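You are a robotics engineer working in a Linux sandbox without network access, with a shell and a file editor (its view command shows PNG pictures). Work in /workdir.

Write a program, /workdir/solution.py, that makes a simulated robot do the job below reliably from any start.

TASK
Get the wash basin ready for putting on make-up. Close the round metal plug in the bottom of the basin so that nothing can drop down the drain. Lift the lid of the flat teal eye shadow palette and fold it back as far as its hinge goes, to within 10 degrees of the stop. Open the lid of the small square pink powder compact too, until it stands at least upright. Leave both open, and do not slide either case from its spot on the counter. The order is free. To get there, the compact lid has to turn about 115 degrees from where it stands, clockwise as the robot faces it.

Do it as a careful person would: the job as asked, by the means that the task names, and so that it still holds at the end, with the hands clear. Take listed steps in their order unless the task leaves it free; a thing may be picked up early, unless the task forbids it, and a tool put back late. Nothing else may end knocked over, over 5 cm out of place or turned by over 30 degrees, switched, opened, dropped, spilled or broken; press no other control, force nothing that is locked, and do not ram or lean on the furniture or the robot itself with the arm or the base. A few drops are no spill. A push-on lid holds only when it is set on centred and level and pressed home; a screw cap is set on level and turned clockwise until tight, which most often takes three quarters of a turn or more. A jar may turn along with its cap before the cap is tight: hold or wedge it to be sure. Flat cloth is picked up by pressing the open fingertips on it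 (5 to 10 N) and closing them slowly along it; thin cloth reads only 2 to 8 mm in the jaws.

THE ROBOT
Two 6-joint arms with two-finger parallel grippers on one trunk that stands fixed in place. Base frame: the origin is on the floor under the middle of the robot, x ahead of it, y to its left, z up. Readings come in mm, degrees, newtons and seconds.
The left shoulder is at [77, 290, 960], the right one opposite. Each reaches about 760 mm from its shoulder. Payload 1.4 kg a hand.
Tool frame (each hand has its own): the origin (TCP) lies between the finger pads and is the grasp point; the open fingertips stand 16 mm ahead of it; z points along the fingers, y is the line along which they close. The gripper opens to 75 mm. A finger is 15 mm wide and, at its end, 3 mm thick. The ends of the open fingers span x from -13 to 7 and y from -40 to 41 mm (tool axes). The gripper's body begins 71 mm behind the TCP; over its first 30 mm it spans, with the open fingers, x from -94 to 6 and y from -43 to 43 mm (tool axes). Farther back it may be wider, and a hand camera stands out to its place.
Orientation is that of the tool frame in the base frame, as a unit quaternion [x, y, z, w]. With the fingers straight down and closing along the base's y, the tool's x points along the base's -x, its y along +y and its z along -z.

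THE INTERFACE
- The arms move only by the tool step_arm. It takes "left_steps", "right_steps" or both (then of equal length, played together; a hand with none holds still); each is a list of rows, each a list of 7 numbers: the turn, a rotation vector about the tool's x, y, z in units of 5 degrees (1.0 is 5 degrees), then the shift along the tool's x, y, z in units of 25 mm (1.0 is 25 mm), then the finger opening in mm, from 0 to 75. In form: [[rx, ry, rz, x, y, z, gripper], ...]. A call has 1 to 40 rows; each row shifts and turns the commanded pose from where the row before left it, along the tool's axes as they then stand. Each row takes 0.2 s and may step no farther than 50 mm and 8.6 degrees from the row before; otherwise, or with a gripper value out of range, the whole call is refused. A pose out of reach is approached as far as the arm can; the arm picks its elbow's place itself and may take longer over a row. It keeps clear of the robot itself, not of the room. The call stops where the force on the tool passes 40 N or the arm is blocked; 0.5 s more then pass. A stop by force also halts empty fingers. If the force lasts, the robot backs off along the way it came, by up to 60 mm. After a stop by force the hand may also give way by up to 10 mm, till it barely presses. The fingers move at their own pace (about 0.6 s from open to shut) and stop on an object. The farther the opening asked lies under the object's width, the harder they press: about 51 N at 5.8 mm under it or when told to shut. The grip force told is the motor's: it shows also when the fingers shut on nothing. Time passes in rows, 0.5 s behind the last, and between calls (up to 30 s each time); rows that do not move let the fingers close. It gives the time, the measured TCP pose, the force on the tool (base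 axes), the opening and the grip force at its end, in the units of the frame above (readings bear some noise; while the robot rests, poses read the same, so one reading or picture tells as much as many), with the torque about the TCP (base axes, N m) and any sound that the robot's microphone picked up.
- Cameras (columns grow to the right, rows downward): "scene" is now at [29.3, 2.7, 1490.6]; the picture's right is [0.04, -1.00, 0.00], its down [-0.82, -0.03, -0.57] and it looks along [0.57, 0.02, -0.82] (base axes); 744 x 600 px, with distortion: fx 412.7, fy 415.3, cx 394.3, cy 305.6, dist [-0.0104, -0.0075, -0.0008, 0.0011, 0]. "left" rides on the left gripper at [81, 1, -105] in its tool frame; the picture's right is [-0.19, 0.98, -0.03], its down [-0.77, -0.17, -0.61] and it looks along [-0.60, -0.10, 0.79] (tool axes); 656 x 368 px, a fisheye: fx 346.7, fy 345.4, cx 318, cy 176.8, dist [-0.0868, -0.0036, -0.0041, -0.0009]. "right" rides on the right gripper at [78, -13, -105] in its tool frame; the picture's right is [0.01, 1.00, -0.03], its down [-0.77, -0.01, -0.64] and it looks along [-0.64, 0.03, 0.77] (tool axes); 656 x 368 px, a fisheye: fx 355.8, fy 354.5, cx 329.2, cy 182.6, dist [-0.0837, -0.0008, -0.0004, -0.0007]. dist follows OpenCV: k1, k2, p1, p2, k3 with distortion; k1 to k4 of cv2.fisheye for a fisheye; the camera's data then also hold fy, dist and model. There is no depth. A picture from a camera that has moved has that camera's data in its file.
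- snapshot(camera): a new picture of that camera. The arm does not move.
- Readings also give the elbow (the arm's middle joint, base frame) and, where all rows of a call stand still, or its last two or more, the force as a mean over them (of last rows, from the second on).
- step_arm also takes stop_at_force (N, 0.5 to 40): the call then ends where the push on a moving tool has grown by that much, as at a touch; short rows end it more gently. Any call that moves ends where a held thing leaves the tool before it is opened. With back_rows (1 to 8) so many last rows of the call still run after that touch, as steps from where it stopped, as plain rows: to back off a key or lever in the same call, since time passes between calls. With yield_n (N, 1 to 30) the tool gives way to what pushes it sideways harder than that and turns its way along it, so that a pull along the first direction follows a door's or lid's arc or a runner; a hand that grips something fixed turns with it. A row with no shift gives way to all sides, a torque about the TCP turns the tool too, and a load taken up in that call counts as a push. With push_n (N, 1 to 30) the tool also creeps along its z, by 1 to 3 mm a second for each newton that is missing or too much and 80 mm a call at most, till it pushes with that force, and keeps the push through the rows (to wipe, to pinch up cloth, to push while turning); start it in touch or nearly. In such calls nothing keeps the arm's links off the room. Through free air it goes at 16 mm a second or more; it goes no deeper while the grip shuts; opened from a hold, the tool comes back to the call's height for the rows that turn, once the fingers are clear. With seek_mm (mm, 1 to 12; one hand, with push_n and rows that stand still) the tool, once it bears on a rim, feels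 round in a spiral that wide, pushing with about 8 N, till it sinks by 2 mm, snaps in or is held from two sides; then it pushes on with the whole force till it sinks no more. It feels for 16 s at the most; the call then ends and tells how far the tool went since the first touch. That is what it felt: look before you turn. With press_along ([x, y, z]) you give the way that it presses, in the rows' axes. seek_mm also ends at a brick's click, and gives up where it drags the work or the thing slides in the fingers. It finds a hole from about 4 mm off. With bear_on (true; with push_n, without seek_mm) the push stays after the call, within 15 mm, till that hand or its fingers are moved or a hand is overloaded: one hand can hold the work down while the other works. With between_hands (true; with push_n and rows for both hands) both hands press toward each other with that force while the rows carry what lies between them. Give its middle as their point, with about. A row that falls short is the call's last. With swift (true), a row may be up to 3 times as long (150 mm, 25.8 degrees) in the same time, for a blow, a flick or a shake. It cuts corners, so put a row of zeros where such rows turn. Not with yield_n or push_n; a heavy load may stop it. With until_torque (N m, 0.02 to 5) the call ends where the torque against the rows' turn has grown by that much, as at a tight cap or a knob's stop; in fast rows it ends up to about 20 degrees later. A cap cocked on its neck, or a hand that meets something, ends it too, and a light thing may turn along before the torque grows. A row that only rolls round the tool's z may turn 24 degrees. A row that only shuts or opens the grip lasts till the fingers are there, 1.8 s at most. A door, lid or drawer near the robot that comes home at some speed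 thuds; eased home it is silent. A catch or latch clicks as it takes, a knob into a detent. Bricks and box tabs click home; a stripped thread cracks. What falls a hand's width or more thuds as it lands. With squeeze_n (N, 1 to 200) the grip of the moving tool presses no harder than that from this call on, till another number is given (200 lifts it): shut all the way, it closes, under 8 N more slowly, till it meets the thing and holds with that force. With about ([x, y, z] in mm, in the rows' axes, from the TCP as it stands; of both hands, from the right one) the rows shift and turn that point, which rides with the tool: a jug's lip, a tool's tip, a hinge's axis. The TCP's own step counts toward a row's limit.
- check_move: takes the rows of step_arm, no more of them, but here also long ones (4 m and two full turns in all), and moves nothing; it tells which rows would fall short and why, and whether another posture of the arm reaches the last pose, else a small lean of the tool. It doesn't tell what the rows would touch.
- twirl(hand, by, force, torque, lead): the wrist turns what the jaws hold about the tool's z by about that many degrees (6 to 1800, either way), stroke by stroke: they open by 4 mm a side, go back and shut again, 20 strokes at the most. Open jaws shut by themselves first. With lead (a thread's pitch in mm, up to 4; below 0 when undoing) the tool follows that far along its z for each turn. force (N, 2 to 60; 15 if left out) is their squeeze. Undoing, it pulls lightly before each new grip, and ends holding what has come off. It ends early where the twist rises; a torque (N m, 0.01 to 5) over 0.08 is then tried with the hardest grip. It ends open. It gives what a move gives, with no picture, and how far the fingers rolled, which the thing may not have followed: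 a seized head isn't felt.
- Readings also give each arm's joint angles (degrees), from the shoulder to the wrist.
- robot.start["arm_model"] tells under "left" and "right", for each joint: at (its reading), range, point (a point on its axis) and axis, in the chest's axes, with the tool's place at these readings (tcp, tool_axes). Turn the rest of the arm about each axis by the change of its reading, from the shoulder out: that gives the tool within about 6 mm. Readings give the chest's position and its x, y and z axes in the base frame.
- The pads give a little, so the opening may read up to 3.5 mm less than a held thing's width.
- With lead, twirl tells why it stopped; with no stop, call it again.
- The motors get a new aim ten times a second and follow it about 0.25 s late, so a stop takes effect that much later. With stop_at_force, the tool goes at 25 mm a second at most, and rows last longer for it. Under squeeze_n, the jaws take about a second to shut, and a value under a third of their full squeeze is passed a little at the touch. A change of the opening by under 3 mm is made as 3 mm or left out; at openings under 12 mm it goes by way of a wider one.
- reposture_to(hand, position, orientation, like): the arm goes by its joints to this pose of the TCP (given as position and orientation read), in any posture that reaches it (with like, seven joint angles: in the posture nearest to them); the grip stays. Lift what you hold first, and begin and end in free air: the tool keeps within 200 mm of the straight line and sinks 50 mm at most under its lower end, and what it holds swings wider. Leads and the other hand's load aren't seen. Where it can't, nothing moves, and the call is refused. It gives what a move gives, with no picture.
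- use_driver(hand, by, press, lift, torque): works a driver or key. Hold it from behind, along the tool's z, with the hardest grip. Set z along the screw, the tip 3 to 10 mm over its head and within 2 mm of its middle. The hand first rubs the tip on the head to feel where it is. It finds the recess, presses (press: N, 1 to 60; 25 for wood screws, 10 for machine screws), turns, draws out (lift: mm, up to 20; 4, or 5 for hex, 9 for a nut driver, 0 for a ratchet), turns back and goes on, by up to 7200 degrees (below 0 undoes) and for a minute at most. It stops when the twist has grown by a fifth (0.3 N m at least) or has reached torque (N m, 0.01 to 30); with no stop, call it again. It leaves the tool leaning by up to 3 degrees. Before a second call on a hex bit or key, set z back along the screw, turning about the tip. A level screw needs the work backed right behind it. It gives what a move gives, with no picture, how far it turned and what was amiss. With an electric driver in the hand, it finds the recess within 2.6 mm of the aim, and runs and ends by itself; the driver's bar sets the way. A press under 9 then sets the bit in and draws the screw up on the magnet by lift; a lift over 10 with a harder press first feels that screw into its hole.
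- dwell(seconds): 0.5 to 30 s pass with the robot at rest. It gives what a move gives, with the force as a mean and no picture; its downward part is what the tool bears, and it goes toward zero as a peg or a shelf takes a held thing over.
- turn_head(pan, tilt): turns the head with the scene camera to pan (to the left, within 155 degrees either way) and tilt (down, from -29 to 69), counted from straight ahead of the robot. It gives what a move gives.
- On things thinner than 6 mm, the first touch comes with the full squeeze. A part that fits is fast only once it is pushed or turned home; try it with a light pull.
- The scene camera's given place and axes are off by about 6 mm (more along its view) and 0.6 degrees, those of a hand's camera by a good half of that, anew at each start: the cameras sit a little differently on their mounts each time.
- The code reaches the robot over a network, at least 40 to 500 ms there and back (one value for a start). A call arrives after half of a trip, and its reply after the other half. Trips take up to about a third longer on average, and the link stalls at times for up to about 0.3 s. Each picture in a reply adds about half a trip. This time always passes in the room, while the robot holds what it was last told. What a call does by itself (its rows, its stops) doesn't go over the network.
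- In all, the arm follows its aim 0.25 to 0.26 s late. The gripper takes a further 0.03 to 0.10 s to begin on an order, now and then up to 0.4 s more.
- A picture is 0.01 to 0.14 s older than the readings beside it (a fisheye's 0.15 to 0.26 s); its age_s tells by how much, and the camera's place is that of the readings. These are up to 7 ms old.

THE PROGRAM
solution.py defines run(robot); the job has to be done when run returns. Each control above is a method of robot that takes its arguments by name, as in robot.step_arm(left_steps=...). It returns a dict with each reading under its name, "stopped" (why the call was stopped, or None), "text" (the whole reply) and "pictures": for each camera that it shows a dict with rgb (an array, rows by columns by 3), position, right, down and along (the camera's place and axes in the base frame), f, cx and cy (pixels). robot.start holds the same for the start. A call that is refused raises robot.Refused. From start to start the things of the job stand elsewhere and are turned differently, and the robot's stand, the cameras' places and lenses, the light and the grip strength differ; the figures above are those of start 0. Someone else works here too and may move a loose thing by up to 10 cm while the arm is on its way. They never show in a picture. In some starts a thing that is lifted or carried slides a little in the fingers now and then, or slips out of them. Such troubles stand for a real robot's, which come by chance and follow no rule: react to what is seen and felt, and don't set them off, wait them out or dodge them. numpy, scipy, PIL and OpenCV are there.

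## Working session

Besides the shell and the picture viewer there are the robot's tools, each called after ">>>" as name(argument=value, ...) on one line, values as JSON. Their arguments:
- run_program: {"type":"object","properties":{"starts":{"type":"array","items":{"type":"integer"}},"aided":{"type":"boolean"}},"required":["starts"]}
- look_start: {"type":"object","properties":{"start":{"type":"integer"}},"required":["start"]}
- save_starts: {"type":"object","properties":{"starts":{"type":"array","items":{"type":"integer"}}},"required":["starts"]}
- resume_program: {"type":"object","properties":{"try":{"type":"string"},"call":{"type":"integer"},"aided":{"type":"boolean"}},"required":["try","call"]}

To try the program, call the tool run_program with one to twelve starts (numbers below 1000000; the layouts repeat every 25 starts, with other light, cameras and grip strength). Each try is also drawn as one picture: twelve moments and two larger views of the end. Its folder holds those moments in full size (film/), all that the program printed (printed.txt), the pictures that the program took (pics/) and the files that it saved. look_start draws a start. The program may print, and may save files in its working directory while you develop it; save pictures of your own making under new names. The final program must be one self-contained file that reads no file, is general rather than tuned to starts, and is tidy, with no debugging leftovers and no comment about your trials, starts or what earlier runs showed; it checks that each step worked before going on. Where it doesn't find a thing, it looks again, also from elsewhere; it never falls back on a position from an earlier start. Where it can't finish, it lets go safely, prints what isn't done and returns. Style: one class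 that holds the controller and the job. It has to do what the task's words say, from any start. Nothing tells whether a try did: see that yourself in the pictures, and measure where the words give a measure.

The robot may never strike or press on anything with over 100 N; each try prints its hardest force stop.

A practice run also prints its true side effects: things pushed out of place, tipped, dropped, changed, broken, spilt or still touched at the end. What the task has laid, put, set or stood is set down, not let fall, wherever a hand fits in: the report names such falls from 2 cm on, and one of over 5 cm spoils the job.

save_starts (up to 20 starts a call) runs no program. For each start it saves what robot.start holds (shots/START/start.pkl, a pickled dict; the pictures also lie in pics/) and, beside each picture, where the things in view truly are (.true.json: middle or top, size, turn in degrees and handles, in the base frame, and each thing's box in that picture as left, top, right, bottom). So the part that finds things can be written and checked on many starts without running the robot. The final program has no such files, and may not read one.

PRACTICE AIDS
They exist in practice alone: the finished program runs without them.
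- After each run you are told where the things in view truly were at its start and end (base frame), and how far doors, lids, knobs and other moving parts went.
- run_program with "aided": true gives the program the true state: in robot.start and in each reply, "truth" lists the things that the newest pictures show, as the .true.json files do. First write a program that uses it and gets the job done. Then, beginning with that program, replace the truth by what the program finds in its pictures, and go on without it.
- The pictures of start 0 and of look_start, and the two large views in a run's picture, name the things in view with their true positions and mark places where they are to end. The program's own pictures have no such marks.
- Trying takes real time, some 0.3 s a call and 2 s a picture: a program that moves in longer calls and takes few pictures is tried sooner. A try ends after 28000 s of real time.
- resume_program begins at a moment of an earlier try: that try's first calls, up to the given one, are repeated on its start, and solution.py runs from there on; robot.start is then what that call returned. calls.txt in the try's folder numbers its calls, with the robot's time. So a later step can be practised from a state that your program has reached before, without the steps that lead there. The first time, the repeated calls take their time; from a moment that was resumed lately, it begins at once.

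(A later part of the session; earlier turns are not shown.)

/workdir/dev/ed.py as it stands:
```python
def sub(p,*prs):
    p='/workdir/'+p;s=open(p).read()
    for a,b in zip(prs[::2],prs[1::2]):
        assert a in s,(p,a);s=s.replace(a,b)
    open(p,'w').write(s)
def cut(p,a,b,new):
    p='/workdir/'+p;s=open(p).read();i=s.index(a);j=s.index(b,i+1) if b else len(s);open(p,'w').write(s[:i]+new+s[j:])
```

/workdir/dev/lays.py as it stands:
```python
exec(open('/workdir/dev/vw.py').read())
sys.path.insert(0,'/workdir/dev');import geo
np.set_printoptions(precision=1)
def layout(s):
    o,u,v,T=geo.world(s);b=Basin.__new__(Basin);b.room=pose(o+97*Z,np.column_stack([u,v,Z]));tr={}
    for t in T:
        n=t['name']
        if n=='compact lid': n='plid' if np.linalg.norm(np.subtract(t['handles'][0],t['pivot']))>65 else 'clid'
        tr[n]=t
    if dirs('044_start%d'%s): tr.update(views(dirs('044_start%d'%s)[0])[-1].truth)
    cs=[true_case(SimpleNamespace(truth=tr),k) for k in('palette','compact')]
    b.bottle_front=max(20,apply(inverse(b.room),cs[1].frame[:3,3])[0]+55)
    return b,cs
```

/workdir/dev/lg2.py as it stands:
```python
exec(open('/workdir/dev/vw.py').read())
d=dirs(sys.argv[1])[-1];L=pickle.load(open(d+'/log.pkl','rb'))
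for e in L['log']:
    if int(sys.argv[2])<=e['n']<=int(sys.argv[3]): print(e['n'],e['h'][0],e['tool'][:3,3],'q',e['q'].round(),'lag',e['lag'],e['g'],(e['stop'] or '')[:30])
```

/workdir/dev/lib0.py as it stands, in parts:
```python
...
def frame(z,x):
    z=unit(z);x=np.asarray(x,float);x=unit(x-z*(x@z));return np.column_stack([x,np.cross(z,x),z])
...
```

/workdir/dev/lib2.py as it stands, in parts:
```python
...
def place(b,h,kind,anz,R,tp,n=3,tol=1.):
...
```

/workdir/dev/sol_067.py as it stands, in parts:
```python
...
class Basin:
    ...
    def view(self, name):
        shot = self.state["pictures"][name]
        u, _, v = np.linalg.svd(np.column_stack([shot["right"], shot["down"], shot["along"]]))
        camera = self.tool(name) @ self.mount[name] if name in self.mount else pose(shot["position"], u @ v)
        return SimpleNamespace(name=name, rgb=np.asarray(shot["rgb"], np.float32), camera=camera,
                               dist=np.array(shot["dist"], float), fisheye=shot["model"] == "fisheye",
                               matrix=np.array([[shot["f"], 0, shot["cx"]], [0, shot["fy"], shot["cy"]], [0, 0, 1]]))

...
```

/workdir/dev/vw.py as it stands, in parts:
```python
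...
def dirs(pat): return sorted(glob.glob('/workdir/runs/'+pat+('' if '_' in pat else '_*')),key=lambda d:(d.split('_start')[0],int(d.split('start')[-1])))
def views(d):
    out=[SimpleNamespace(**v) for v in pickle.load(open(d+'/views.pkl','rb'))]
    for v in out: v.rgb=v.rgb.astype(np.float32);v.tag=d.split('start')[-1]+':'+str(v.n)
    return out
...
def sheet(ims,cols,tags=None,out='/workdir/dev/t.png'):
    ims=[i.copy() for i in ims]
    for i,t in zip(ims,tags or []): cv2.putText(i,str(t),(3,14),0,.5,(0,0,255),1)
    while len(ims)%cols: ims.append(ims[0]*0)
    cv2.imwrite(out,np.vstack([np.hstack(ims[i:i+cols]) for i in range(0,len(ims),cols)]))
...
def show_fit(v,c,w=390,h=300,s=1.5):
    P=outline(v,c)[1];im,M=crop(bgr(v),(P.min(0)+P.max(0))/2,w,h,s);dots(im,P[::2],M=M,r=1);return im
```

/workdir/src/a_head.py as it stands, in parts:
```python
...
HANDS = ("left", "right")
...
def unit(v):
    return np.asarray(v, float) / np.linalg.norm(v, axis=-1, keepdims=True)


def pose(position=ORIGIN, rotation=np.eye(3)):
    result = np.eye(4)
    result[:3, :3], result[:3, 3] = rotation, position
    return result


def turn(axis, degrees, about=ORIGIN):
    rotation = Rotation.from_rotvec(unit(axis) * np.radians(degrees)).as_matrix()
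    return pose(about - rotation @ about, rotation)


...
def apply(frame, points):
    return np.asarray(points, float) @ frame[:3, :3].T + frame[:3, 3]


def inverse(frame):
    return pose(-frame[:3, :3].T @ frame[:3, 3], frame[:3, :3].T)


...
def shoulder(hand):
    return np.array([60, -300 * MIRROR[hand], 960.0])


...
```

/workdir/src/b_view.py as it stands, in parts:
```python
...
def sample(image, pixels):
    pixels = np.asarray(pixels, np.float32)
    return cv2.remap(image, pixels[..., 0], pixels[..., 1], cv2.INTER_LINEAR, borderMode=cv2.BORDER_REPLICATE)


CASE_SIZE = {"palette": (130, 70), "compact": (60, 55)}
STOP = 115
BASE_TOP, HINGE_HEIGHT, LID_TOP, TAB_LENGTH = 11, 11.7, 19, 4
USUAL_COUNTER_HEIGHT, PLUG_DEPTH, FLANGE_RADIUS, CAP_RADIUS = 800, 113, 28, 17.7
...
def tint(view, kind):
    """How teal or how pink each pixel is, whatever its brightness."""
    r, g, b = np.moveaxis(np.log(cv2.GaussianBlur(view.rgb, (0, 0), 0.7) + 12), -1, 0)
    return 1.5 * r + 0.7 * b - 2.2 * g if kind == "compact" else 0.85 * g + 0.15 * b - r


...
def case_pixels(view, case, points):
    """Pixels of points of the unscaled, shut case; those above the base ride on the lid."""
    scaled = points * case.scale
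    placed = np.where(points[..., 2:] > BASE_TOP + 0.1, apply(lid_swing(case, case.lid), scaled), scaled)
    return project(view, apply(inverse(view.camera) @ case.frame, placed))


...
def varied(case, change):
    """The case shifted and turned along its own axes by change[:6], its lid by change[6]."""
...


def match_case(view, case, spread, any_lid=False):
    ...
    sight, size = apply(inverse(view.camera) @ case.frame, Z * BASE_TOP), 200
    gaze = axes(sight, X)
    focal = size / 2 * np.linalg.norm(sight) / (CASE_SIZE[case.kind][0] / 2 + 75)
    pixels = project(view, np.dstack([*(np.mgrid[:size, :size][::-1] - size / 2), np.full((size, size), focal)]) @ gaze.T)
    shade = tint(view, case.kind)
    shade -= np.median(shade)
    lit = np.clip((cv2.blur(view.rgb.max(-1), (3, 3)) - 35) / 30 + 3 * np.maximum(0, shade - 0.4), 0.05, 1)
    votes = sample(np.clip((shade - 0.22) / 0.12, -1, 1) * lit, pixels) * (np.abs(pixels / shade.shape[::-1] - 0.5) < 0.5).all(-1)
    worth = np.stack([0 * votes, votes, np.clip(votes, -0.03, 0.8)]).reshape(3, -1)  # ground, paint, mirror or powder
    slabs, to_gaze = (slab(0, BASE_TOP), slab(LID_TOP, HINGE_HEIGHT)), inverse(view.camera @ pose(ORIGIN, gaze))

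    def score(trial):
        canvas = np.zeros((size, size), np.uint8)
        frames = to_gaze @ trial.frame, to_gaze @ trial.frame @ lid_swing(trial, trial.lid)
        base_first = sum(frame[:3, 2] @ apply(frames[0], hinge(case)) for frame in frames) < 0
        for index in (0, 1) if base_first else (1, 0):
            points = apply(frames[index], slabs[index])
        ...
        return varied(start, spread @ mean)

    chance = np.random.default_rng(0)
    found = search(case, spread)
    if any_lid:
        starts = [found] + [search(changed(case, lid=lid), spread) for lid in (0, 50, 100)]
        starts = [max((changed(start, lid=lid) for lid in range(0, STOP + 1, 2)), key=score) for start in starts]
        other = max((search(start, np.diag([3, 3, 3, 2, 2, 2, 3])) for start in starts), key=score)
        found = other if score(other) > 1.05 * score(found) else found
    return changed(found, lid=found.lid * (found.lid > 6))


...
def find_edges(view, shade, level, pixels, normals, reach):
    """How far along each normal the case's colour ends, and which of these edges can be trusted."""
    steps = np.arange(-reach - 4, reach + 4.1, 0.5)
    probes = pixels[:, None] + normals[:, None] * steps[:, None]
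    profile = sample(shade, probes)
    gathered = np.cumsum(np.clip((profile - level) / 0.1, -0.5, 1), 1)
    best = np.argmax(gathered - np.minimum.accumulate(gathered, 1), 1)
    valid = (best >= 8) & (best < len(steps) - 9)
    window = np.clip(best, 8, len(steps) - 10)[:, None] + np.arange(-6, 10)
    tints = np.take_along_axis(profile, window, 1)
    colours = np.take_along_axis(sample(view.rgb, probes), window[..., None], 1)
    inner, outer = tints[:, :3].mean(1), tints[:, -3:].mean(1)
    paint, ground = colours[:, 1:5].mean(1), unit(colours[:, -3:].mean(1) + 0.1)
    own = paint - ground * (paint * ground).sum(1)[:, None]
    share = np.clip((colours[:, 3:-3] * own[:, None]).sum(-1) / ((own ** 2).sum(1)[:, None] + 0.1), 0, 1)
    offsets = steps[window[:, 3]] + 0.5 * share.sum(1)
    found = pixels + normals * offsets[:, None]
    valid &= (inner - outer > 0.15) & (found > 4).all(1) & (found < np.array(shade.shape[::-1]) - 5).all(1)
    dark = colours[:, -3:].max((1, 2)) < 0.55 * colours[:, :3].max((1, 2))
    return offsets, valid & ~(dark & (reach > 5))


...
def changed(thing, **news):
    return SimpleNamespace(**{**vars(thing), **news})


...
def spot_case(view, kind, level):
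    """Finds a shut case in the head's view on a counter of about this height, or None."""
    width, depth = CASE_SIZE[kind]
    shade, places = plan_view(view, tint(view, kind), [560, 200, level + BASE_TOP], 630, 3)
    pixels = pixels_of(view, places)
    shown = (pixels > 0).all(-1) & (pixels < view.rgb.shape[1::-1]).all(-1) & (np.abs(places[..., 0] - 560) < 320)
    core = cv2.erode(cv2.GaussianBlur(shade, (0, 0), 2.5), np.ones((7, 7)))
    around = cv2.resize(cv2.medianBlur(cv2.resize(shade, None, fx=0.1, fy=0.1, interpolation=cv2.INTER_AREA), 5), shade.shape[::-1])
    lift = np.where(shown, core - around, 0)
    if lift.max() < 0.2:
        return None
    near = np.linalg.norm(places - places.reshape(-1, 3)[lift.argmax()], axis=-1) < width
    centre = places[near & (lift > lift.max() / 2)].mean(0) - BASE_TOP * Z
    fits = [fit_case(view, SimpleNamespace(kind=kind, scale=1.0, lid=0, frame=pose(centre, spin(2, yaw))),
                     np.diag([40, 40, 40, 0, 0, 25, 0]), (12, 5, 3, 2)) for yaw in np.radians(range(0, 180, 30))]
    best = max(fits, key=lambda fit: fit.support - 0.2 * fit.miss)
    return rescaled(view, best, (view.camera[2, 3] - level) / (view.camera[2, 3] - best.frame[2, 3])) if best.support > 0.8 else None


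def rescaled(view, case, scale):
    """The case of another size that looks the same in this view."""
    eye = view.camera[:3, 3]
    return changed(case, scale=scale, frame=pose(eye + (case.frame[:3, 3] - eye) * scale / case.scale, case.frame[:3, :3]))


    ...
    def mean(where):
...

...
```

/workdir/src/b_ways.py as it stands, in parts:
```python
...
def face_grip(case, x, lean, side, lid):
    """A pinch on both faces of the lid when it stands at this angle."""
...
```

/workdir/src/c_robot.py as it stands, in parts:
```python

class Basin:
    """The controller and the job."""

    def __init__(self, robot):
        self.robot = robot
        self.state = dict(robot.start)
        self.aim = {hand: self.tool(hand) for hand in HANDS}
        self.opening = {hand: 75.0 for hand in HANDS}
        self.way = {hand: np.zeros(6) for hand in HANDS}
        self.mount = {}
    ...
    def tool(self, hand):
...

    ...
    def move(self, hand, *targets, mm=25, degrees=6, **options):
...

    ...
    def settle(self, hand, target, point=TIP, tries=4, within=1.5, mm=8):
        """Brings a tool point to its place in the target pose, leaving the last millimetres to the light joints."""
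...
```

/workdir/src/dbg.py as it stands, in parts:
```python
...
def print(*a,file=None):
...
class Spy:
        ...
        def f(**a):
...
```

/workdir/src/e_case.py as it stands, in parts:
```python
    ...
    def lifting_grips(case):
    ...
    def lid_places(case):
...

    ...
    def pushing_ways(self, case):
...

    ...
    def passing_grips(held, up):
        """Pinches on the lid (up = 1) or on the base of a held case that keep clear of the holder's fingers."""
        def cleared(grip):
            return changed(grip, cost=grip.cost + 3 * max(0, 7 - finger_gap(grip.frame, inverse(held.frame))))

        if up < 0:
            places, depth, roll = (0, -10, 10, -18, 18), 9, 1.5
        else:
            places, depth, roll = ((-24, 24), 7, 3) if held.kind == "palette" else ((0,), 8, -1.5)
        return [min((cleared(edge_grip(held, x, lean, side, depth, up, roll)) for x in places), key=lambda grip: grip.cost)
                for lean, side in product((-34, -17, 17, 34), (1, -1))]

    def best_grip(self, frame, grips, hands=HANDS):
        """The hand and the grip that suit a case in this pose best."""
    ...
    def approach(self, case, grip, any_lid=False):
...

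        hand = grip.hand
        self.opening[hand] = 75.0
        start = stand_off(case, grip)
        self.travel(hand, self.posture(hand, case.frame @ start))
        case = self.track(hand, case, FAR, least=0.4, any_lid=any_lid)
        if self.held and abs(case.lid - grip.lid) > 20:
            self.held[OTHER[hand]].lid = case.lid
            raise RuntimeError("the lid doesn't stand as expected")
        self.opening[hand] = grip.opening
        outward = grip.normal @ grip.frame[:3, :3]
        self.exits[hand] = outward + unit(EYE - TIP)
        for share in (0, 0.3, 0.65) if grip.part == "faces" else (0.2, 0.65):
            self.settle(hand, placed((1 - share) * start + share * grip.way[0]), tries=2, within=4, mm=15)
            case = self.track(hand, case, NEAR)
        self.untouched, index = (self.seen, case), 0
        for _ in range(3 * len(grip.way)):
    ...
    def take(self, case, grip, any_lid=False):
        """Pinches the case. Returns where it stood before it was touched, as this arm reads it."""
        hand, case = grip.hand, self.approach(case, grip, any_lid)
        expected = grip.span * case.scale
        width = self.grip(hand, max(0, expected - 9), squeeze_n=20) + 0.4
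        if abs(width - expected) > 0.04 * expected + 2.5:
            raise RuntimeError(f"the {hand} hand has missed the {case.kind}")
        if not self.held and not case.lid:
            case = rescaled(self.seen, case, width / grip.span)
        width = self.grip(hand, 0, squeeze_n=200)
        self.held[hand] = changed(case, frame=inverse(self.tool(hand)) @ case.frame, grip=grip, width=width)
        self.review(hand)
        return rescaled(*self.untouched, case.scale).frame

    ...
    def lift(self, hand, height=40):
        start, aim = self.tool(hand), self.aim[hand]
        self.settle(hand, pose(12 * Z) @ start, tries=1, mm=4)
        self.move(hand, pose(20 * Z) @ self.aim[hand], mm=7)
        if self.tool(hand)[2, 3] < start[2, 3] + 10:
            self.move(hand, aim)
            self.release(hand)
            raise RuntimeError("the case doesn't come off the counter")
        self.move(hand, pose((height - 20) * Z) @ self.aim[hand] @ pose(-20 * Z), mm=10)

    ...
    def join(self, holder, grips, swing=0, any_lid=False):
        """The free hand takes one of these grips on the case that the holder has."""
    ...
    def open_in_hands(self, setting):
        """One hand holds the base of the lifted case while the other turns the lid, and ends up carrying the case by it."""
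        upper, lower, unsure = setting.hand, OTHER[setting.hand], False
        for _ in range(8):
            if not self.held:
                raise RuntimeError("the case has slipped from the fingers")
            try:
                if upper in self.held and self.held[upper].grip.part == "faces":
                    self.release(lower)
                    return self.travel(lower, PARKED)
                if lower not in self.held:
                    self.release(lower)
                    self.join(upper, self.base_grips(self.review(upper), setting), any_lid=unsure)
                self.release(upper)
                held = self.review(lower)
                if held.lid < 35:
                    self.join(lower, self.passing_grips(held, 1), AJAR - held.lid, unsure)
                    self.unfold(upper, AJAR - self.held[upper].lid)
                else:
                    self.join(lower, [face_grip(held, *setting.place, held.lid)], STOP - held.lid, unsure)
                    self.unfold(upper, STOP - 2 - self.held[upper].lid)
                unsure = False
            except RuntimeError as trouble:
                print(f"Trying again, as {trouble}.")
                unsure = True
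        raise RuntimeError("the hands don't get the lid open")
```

```bash
cd /workdir && cat > dev/k1.py <<'E'
exec(open('/workdir/dev/vw.py').read())
ims=[];tags=[]
for d in sum([dirs(r) for r in sys.argv[1:]],[]):
    V=views(d);v=[v for v in V if v.name=='scene'][0];T={}
    for w in V[::-1]: T.update(w.truth)
    out=d[-8:]
    for kind,n in(('palette','eye shadow palette'),('compact','powder compact')):
        c=spot_case(v,kind,800)
        if c is None or n not in T: out+=' '*44;continue
        s=T[n]['size'];z=T[n]['centre'][2]-s[2]/2
        out+=' | %s z%.0f k%.3f/%.3f %+.1f%% sup %.2f'%(np.array(s).round(1),z,c.scale,s[0]/CASE_SIZE[kind][0],100*(c.scale*(v.camera[2,3]-z)/(v.camera[2,3]-800)/s[0]*CASE_SIZE[kind][0]-1),c.support)
        if kind=='palette': ims.append(show_fit(v,c,390,300,4.5));tags.append(d[-3:])
    print(out)
sheet(ims[:12],4,tags)
E
python dev/k1.py 067 069; python dev/lg2.py 069_start0 195 205;python dev/lg2.py 069_start6 186 194
```

```text
7_start1 | [135.  72.  11.] z800 k0.998/1.038 -3.8% sup 0.97 | [61. 56. 11.] z800 k1.005/1.017 -1.1% sup 1.00
7_start8 | [122.  66.  10.] z805 k0.944/0.938 -0.1% sup 0.94 | [61. 56. 11.] z804 k1.044/1.017 +2.2% sup 1.00
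7_start9 | [130.  70.  11.] z798 k0.964/1.000 -3.4% sup 1.00 | [63. 58. 12.] z798 k1.061/1.050 +1.3% sup 0.93
9_start0 | [129.  69.  11.] z800 k0.953/0.992 -3.9% sup 0.93 | [64. 59. 12.] z797 k1.068/1.067 +0.6% sup 1.00
9_start2 | [124.  67.  10.] z810 k0.910/0.954 -6.0% sup 0.98 | [61. 56. 11.] z808 k1.035/1.017 +0.5% sup 1.00
9_start4 | [139.  75.  12.] z808 k1.069/1.069 -1.1% sup 0.97 | [57. 52. 10.] z808 k0.976/0.950 +1.5% sup 1.00
9_start6 | [129.  70.  11.] z802 k0.965/0.992 -3.0% sup 1.00 | [65. 59. 12.] z800 k1.088/1.083 +0.4% sup 1.00
9_start7 | [122.  66.  10.] z790 k0.884/0.938 -4.4% sup 0.99 | [60. 55. 11.] z790 k0.980/1.000 -0.6% sup 1.00
_start10 | [127.  68.  11.] z806 k0.945/0.977 -4.0% sup 0.99 | [59. 54. 11.] z806 k0.977/0.983 -1.4% sup 0.93
195 l [681.   69.  814.4] q [ 31.  81.  29.  22. 142.  34.] lag [ 0.1  0.2  0.8 -0.3 -0.1 -0.1] 74.9 
196 l [681.8  69.8 819.2] q [ 31.  82.  27.  23. 143.  34.] lag [ 0.1 -0.2  2.1 -1.4 -0.  -0.2] 74.9 
198 l [681.2  69.8 814.4] q [ 31.  81.  31.  20. 143.  34.] lag [ 0.1  0.8 -1.4  1.8 -0.2  0.1] 69.9 
199 l [680.6  70.8 815.3] q [ 31.  81.  29.  22. 143.  34.] lag [ 0.1  0.1  0.7 -0.3 -0.3  0.1] 69.9 
201 l [677.6  72.2 816.2] q [ 31.  80.  30.  22. 143.  34.] lag [ 0.  -0.4  0.1 -0.  -0.2 -0. ] 69.9 
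202 l [674.   74.1 820.3] q [ 31.  80.  29.  25. 143.  34.] lag [ 0.  -1.6 -0.5  0.1 -0.2 -0.1] 69.9 
203 l [679.8  70.3 820.3] q [ 31.  81.  28.  23. 143.  34.] lag [ 0.   0.3  1.5 -1.6 -0.3 -0. ] 69.9 
204 l [680.7  69.9 819.7] q [ 31.  81.  28.  23. 143.  34.] lag [ 0.   0.3  1.3 -0.9 -0.3 -0. ] 74.9 
205 l [634.1  38.2 846.3] q [ 36.  70.  44.  24. 146.  40.] lag [ 0.1 -1.   0.7  0.2  0.1  0.1] 74.9 
186 l [538.1 610.8 827.7] q [-35.  49.  76.  19.  73. -36.] lag [ 0.2  0.6  0.6 -0.8 -0.   0.1] 74.5 
188 l [538.1 610.8 827.7] q [-35.  49.  76.  19.  73. -36.] lag [ 0.2  0.6  0.6 -0.8  0.1  0.1] 69.9 
189 l [538.1 610.8 827.7] q [-35.  49.  76.  19.  73. -36.] lag [ 0.2  0.6  0.6 -0.8 -0.   0.1] 69.7 
191 l [535.3 609.  828.6] q [-35.  49.  75.  20.  73. -36.] lag [ 0.1 -0.3  0.1 -0.6 -0.1  0.1] 69.7 
192 l [532.  607.1 835.8] q [-35.  49.  74.  24.  73. -36.] lag [ 0.2 -1.5 -0.1 -0.7 -0.1  0.1] 69.7 
193 l [538.8 611.8 829.8] q [-35.  49.  75.  19.  73. -36.] lag [ 0.1  0.5  1.3 -1.5 -0.1  0.1] 69.7 
194 l [539.8 612.1 828.1] q [-35.  49.  75.  19.  73. -36.] lag [ 0.1  0.3  1.1 -0.9 -0.1  0.1] 75.0 
```

View /workdir/dev/t.png

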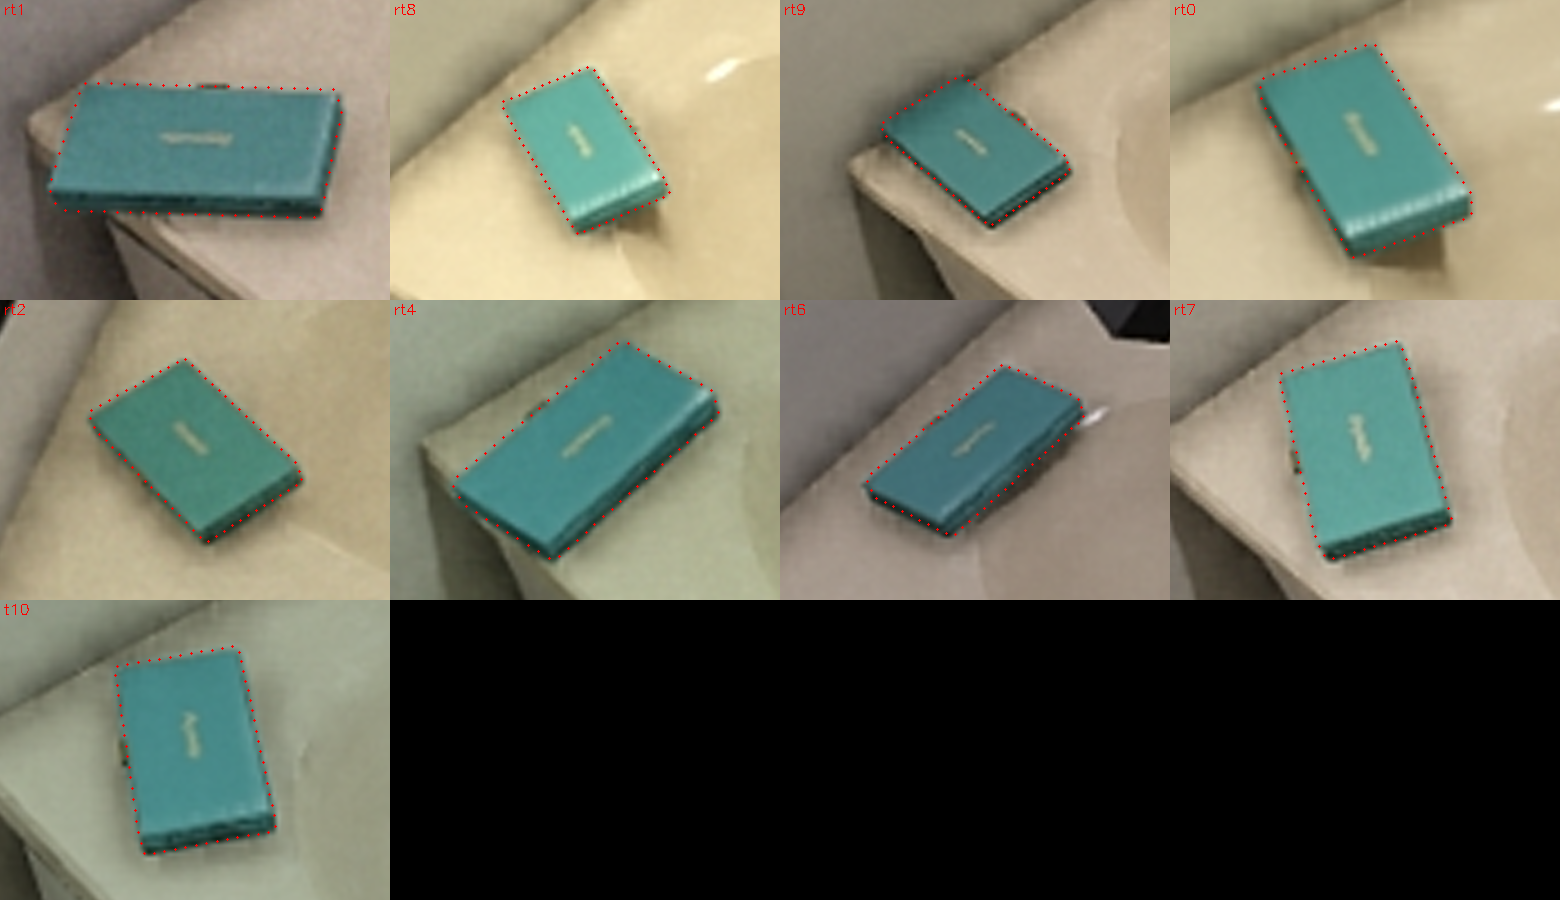

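```bash
cd /workdir && python - <<'E'
import sys;sys.path.insert(0,'dev')
from ed import *
sub('src/b_view.py',"""    return rescaled(view, best, (view.camera[2, 3] - level) / (view.camera[2, 3] - best.frame[2, 3])) if best.support > 0.8 else None
""",'''    if best.support < 0.8:
        return None
    best = fit_faces(view, best)
    return rescaled(view, best, (view.camera[2, 3] - level) / (view.camera[2, 3] - best.frame[2, 3]))


def fit_faces(view, case):
    """A shut case that shows small, fitted more finely: its top and its sides each get their own brightness."""
    ring = np.array([[-1, -1], [-1, 1], [1, 1], [1, -1]]) * (np.array(CASE_SIZE[case.kind]) / 2 - 0.6)
    corners = np.vstack([np.c_[ring, [height] * 4] for height in (LID_TOP - 0.6, 0.6)])
    faces = np.array([[0, 1, 2, 3]] + [[k, k + 4, (k + 1) % 4 + 4, (k + 1) % 4] for k in range(4)])
    seen = case_pixels(view, case, corners)
    grid = np.stack(np.meshgrid(*map(np.arange, seen.min(0) - 6, seen.max(0) + 6)), -1)
    colours, shade = sample(view.rgb, grid), sample(tint(view, case.kind), grid)
    inside = shade > np.percentile(shade, [10, 90]).mean()
    paint, ground = np.median(colours[inside], 0), unit(np.median(colours[~inside], 0))
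    own = paint - ground * (paint @ ground)
    amount = (colours @ own).ravel() / (own @ own)

    def moved(x):
        return varied(case, np.r_[x[:3], 0, 0, x[3], 0])

    def cost(x):
        quads = case_pixels(view, moved(x), corners)[faces]
        inward = unit(np.roll(quads, -1, 1) - quads) @ [[0, 1], [-1, 0]]
        shown = ((quads[:, 2] - quads[:, 0]) * inward[:, 0]).sum(1) > 0
        depths = ((grid.reshape(-1, 1, 1, 2) - quads[shown]) * inward[shown]).sum(-1)
        ramps = np.tanh(depths / x[4]) / 2
        cover = (ramps[..., 0] + ramps[..., 2]) * (ramps[..., 1] + ramps[..., 3])
        light = np.linalg.lstsq(cover, amount, rcond=None)[0]
        return cover @ np.clip(light, 0.2, 1.3) - amount

    return moved(least_squares(cost, [0, 0, 0, 0, 1.2], loss="soft_l1", f_scale=0.1).x)
''',"np.clip(votes, -0.03, 0.8)","np.clip(votes, -0.03, 0.9)","1.05 * score(found)","1.12 * score(found)")
sub('src/e_case.py',"(0, -10, 10, -18, 18), 9, 1.5","(-17, 17, -21, 21), 8, 1.5",
"((-24, 24), 7, 3) if held.kind == \"palette\" else ((0,), 8, -1.5)","((-22, 22), 6.5, 2) if held.kind == \"palette\" else ((0,), 7, -2)",
"> 0.04 * expected + 2.5:","> 2.5 + 0.04 * expected * (not self.held):",
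"""        self.settle(hand, pose(12 * Z) @ start, tries=1, mm=4)
        self.move(hand, pose(20 * Z) @ self.aim[hand], mm=7)
        if self.tool(hand)[2, 3] < start[2, 3] + 10:""","""        self.move(hand, pose(50 * Z) @ aim, mm=5)
        if self.tool(hand)[2, 3] < start[2, 3] + 12:""","(height - 20)","(height - 30)",
"""                unsure = True
""","""                unsure = not isinstance(trouble, LidMisjudged)
""","""raise RuntimeError("the lid doesn't stand as expected")""","""raise LidMisjudged("the lid doesn't stand as expected")""")
E
python dev/k1.py 067 069; ls shots | tr '\n' ' '; cat > dev/l2.py <<'E'
exec(open('/workdir/dev/lays.py').read())
for s in range(25):
    b,(c,_)=layout(s);p=c.frame[:3,3];r=inverse(b.room)@c.frame;o=''
    for h in HANDS:
        d=p-shoulder(h);o+=' | %s d%4.0f tab%5.0f'%(h[0],np.hypot(*d[:2]),(np.degrees(np.arctan2(c.frame[1,1],c.frame[0,1])-np.arctan2(d[1],d[0]))+180)%360-180)
    print('%2d'%s,p.round(),'room',r[:2,3].round(),'tab%5.0f'%np.degrees(np.arctan2(r[1,1],r[0,1])),'sh',apply(inverse(b.room),shoulder('left'))[:2].round(),o)
E
python dev/l2.py
```

```text
7_start1 | [135.  72.  11.] z800 k0.992/1.038 -4.4% sup 0.97 | [61. 56. 11.] z800 k0.983/1.017 -3.3% sup 1.00
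7_start8 | [122.  66.  10.] z805 k0.935/0.938 -1.1% sup 0.94 | [61. 56. 11.] z804 k1.050/1.017 +2.7% sup 1.00
7_start9 | [130.  70.  11.] z798 k0.987/1.000 -1.1% sup 1.00 | [63. 58. 12.] z798 k1.041/1.050 -0.5% sup 0.93
9_start0 | [129.  69.  11.] z800 k0.928/0.992 -6.5% sup 0.93 | [64. 59. 12.] z797 k1.042/1.067 -1.9% sup 1.00
9_start2 | [124.  67.  10.] z810 k0.894/0.954 -7.6% sup 0.98 | [61. 56. 11.] z808 k1.032/1.017 +0.2% sup 1.00
9_start4 | [139.  75.  12.] z808 k1.041/1.069 -3.8% sup 0.97 | [57. 52. 10.] z808 k0.969/0.950 +0.8% sup 1.00
9_start6 | [129.  70.  11.] z802 k0.938/0.992 -5.6% sup 1.00 | [65. 59. 12.] z800 k1.059/1.083 -2.3% sup 1.00
9_start7 | [122.  66.  10.] z790 k0.900/0.938 -2.7% sup 0.99 | [60. 55. 11.] z790 k0.955/1.000 -3.2% sup 1.00
_start10 | [127.  68.  11.] z806 k0.944/0.977 -4.2% sup 0.99 | [59. 54. 11.] z806 k0.986/0.983 -0.5% sup 0.93
0 1 10 11 12 13 14 15 16 17 18 19 2 20 21 22 23 24 3 4 5 6 7 8 9  0 [731. 101. 799.] room [-82. 251.] tab  168 sh [-658. -141.]  | l d 700 tab  134 | r d 782 tab   86
 1 [343. 608. 799.] room [-188.  251.] tab   38 sh [-456.  -71.]  | l d 418 tab  -13 | r d 951 tab  -38
 2 [591. 437. 809.] room [-79. 253.] tab  137 sh [-623.  169.]  | l d 548 tab  129 | r d 908 tab   89
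 3 [635. 243. 794.] room [-70. 273.] tab -169 sh [-648.  301.]  | l d 578 tab -166 | r d 791 tab  145
 4 [631. 307. 808.] room [-166.  263.] tab   99 sh [-595. -113.]  | l d 571 tab   58 | r d 833 tab   12
 5 [751. 192. 800.] room [-58. 265.] tab -145 sh [-636. -126.]  | l d 699 tab -179 | r d 848 tab  136
 6 [513. 607. 802.] room [-32. 264.] tab   86 sh [-470.  -66.]  | l d 547 tab   49 | r d1014 tab   20
 7 [650. 217. 790.] room [-160.  245.] tab  151 sh [-597. -163.]  | l d 596 tab  108 | r d 784 tab   59
 8 [683. 240. 805.] room [-82. 245.] tab  -26 sh [-605. -101.]  | l d 626 tab  -59 | r d 824 tab -105
 9 [729. 208. 799.] room [-167.  273.] tab   -4 sh [-660. -184.]  | l d 675 tab  -47 | r d 840 tab  -92
10 [701. 201. 805.] room [-142.  248.] tab  152 sh [-657. -152.]  | l d 649 tab  114 | r d 814 tab   68
11 [454. 684. 804.] room [-27. 277.] tab   68 sh [-440.  -87.]  | l d 550 tab   27 | r d1060 tab    3
12 [675. 276. 799.] room [-140.  249.] tab  -24 sh [-634. -119.]  | l d 615 tab  -61 | r d 843 tab -106
13 [680. 248. 802.] room [-150.  263.] tab   90 sh [-615. -154.]  | l d 622 tab   49 | r d 827 tab    2
14 [743. 237. 809.] room [-73. 274.] tab  116 sh [-615. -151.]  | l d 686 tab   78 | r d 869 tab   34
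15 [730. 193. 799.] room [-160.  272.] tab  104 sh [-689. -152.]  | l d 678 tab   66 | r d 832 tab   20
16 [758. 151. 808.] room [-22. 277.] tab   97 sh [-617. -114.]  | l d 714 tab   64 | r d 831 tab   19
17 [364. 652. 801.] room [-117.  265.] tab  150 sh [-432.  -78.]  | l d 465 tab  103 | r d 999 tab   80
18 [758. 135. 809.] room [ 25. 258.] tab   45 sh [-570. -140.]  | l d 717 tab   11 | r d 822 tab  -34
19 [673. 304. 794.] room [-186.  269.] tab  100 sh [-612. -176.]  | l d 613 tab   54 | r d 861 tab    9
20 [651. 222. 792.] room [-157.  268.] tab  130 sh [-611. -117.]  | l d 596 tab   90 | r d 789 tab   41
21 [491. 619. 798.] room [-90. 256.] tab   38 sh [-489. -106.]  | l d 536 tab   -5 | r d1015 tab  -33
22 [483. 661. 797.] room [-31. 280.] tab  101 sh [-440.  -98.]  | l d 556 tab   58 | r d1050 tab   32
23 [638. 289. 807.] room [-82. 242.] tab -158 sh [-661.  207.]  | l d 578 tab -161 | r d 825 tab  152
24 [766. 190. 805.] room [-28. 262.] tab   55 sh [-648.  -97.]  | l d 715 tab   25 | r d 859 tab  -19
```

```bash
cd /workdir && cp src/b_view.py /tmp/bv.py && python - <<'E'
import sys;sys.path.insert(0,'dev')
from ed import *
sub('src/b_view.py',"colours, shade = sample(view.rgb, grid),","colours, shade = sample(view.rgb, grid) ** 2.2,")
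E
python dev/k1.py 067 069 | awk -F'|' '{print $1,$2,$3}' | sed 's/\[[^]]*\]//g'; python - <<'E'
import sys;sys.path.insert(0,'dev')
from ed import *
sub('src/b_view.py',"    best = fit_faces(view, best)\n","","sample(view.rgb, probes), window","sample(view.rgb ** 2 / 255, probes), window")
E
python dev/k1.py 067 069 | awk -F'|' '{print $1,$2,$3}' | sed 's/\[[^]]*\]//g'
```

```text
7_start1    z800 k0.999/1.038 -3.7% sup 0.97    z800 k1.003/1.017 -1.2% sup 1.00
7_start8    z805 k0.959/0.938 +1.4% sup 0.94    z804 k1.054/1.017 +3.1% sup 1.00
7_start9    z798 k0.922/1.000 -7.6% sup 1.00    z798 k1.047/1.050 +0.0% sup 0.93
9_start0    z800 k0.966/0.992 -2.6% sup 0.93    z797 k1.064/1.067 +0.2% sup 1.00
9_start2    z810 k0.939/0.954 -2.9% sup 0.98    z808 k1.047/1.017 +1.7% sup 1.00
9_start4    z808 k1.084/1.069 +0.2% sup 0.97    z808 k0.971/0.950 +1.0% sup 1.00
9_start6    z802 k0.938/0.992 -5.7% sup 1.00    z800 k1.081/1.083 -0.2% sup 1.00
9_start7    z790 k0.894/0.938 -3.4% sup 0.99    z790 k0.977/1.000 -1.0% sup 1.00
_start10    z806 k0.948/0.977 -3.7% sup 0.99    z806 k0.977/0.983 -1.4% sup 0.93
7_start1    z800 k0.997/1.038 -3.9% sup 0.97    z800 k1.007/1.017 -0.9% sup 1.00
7_start8    z805 k0.945/0.938 -0.1% sup 0.93    z804 k1.044/1.017 +2.2% sup 1.00
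7_start9    z798 k0.955/1.000 -4.3% sup 1.00    z798 k1.040/1.050 -0.6% sup 0.95
9_start0    z800 k0.950/0.992 -4.2% sup 0.92    z797 k1.066/1.067 +0.4% sup 1.00
9_start2    z810 k0.913/0.954 -5.7% sup 0.97    z808 k1.032/1.017 +0.2% sup 1.00
9_start4    z808 k1.066/1.069 -1.4% sup 0.97    z808 k0.967/0.950 +0.6% sup 1.00
9_start6    z802 k0.964/0.992 -3.1% sup 0.98    z800 k1.079/1.083 -0.4% sup 1.00
9_start7    z790 k0.888/0.938 -4.0% sup 0.96    z790 k0.973/1.000 -1.3% sup 1.00
_start10    z806 k0.946/0.977 -3.9% sup 0.99    z806 k0.970/0.983 -2.1% sup 0.93
```

```bash
cd /workdir && cp /tmp/bv.py src/b_view.py && python - <<'E'
import sys;sys.path.insert(0,'dev')
from ed import *
cut('src/b_view.py',"    best = fit_faces(view, best)","def rescaled","""    scale = (view.camera[2, 3] - level) / (view.camera[2, 3] - best.frame[2, 3])
    return changed(rescaled(view, best, scale), scale=min(scale * SHADED_RIM[kind], 1.08))


""")
sub('src/b_view.py','STOP = 115\n','SHADED_RIM = {"palette": 1.033, "compact": 1.0}  # from afar, the dark sides hardly count to the size\nSTOP = 115\n')
sub('src/c_robot.py','\nclass Basin:','''

class LidMisjudged(RuntimeError):
    """A look has shown the lid at another angle than was planned for."""


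class Basin:''')
E
cat > dev/o8.py <<'E'
exec(open('/workdir/dev/lays.py').read())
def sc(b,f,G):
    try: return b.best_grip(f,G,['left'])
    except RuntimeError: return SimpleNamespace(score=np.nan,cost=0,place=(0,0,0))
for s in map(int,sys.argv[1:]):
    b,(c,_)=layout(s);b.held={};G=b.lifting_grips(c)
    print(s,'k%.2f'%c.scale,'turn',' '.join('%d:%.0f'%(a,sc(b,c.frame@turn(Z,a),G).score) for a in range(-75,76,15)))
    o=''
    for st in (35,45,55,62,75,88,103,119,130,140):
        g=sc(b,c.frame,[face_grip(c,*p,st) for p in b.lid_places(c)]);o+=' %d:%.0f(%d)'%(st,g.score,g.place[1])
    print('   set',o);print('   push',*['%d:%.0f'%(l,sc(b,c.frame,b.pushing_ways(changed(c,lid=l))).score) for l in (45,55,62,75,88,103)],flush=True)
E
python dev/o8.py 3 5 23 18 24 11 > /tmp/a.txt & python dev/o8.py 0 6 13 16 22 9 > /tmp/b.txt; wait; cat /tmp/a.txt /tmp/b.txt | sed 's/nan(0)/-/g;s/nan/-/g'
```

```text
3 k1.01 turn -75:7 -60:17 -45:11 -30:-15 -15:- 0:- 15:- 30:- 45:-125 60:-82 75:-58
   set  35:22(25) 45:22(25) 55:8(5) 62:-22(20) 75:- 88:- 103:- 119:- 130:- 140:-
   push 45:22 55:22 62:20 75:17 88:16 103:-14
5 k1.02 turn -75:12 -60:-4 -45:-4 -30:- -15:- 0:- 15:- 30:- 45:- 60:-3 75:12
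   set  35:25(0) 45:5(15) 55:- 62:- 75:- 88:- 103:- 119:- 130:- 140:-
   push 45:23 55:20 62:18 75:17 88:- 103:-
23 k1.08 turn -75:18 -60:17 -45:11 -30:- -15:- 0:- 15:-64 30:-5 45:14 60:16 75:18
   set  35:25(0) 45:24(5) 55:24(10) 62:3(-15) 75:- 88:- 103:- 119:- 130:- 140:-
   push 45:24 55:24 62:24 75:21 88:18 103:1
18 k1.05 turn -75:15 -60:-5 -45:- -30:- -15:- 0:- 15:- 30:- 45:-27 60:-3 75:4
   set  35:- 45:- 55:- 62:- 75:- 88:- 103:- 119:-25(30) 130:25(0) 140:25(0)
   push 45:- 55:- 62:- 75:- 88:- 103:-
24 k0.98 turn -75:-1 -60:- -45:- -30:- -15:- 0:- 15:- 30:-72 45:-6 60:2 75:1
   set  35:- 45:- 55:- 62:- 75:- 88:- 103:- 119:20(40) 130:24(15) 140:25(0)
   push 45:- 55:- 62:- 75:- 88:- 103:-
11 k0.96 turn -75:18 -60:18 -45:12 -30:-107 -15:- 0:- 15:-112 30:-10 45:8 60:14 75:18
   set  35:- 45:- 55:- 62:- 75:- 88:-116(30) 103:25(0) 119:25(0) 130:25(0) 140:25(0)
   push 45:- 55:- 62:- 75:- 88:-65 103:20
0 k0.99 turn -75:6 -60:12 -45:12 -30:11 -15:-4 0:-1 15:- 30:- 45:- 60:- 75:-
   set  35:22(35) 45:22(35) 55:20(50) 62:18(65) 75:4(70) 88:- 103:- 119:- 130:- 140:-
   push 45:22 55:21 62:20 75:18 88:14 103:7
6 k0.99 turn -75:18 -60:4 -45:- -30:-115 -15:-62 0:-12 15:7 30:16 45:18 60:18 75:18
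   set  35:- 45:- 55:- 62:- 75:- 88:12(25) 103:24(10) 119:25(0) 130:25(0) 140:24(10)
   push 45:- 55:- 62:-88 75:0 88:18 103:20
13 k1.00 turn -75:-4 -60:- -45:- -30:- -15:-163 0:-11 15:16 30:18 45:18 60:18 75:16
   set  35:- 45:- 55:- 62:- 75:-88(70) 88:18(65) 103:22(30) 119:24(15) 130:24(10) 140:24(5)
   push 45:- 55:-111 62:-39 75:13 88:16 103:18
16 k1.00 turn -75:- -60:- -45:- -30:- -15:- 0:-14 15:-1 30:3 45:-5 60:6 75:-
   set  35:- 45:- 55:- 62:- 75:-23(70) 88:15(65) 103:19(60) 119:20(50) 130:20(45) 140:21(40)
   push 45:-71 55:-15 62:-3 75:6 88:14 103:18
22 k1.04 turn -75:5 -60:- -45:- -30:- -15:-122 0:-8 15:10 30:14 45:18 60:18 75:18
   set  35:- 45:- 55:- 62:- 75:-11(70) 88:20(55) 103:24(15) 119:24(10) 130:24(5) 140:23(10)
   push 45:-56 55:-2 62:5 75:14 88:18 103:20
9 k1.00 turn -75:3 -60:17 -45:18 -30:15 -15:10 0:-8 15:- 30:- 45:- 60:- 75:-
   set  35:- 45:- 55:- 62:-25(-70) 75:0(-65) 88:19(-60) 103:20(-45) 119:21(-40) 130:21(-40) 140:21(-40)
   push 45:-22 55:-27 62:-12 75:-2 88:14 103:18
```

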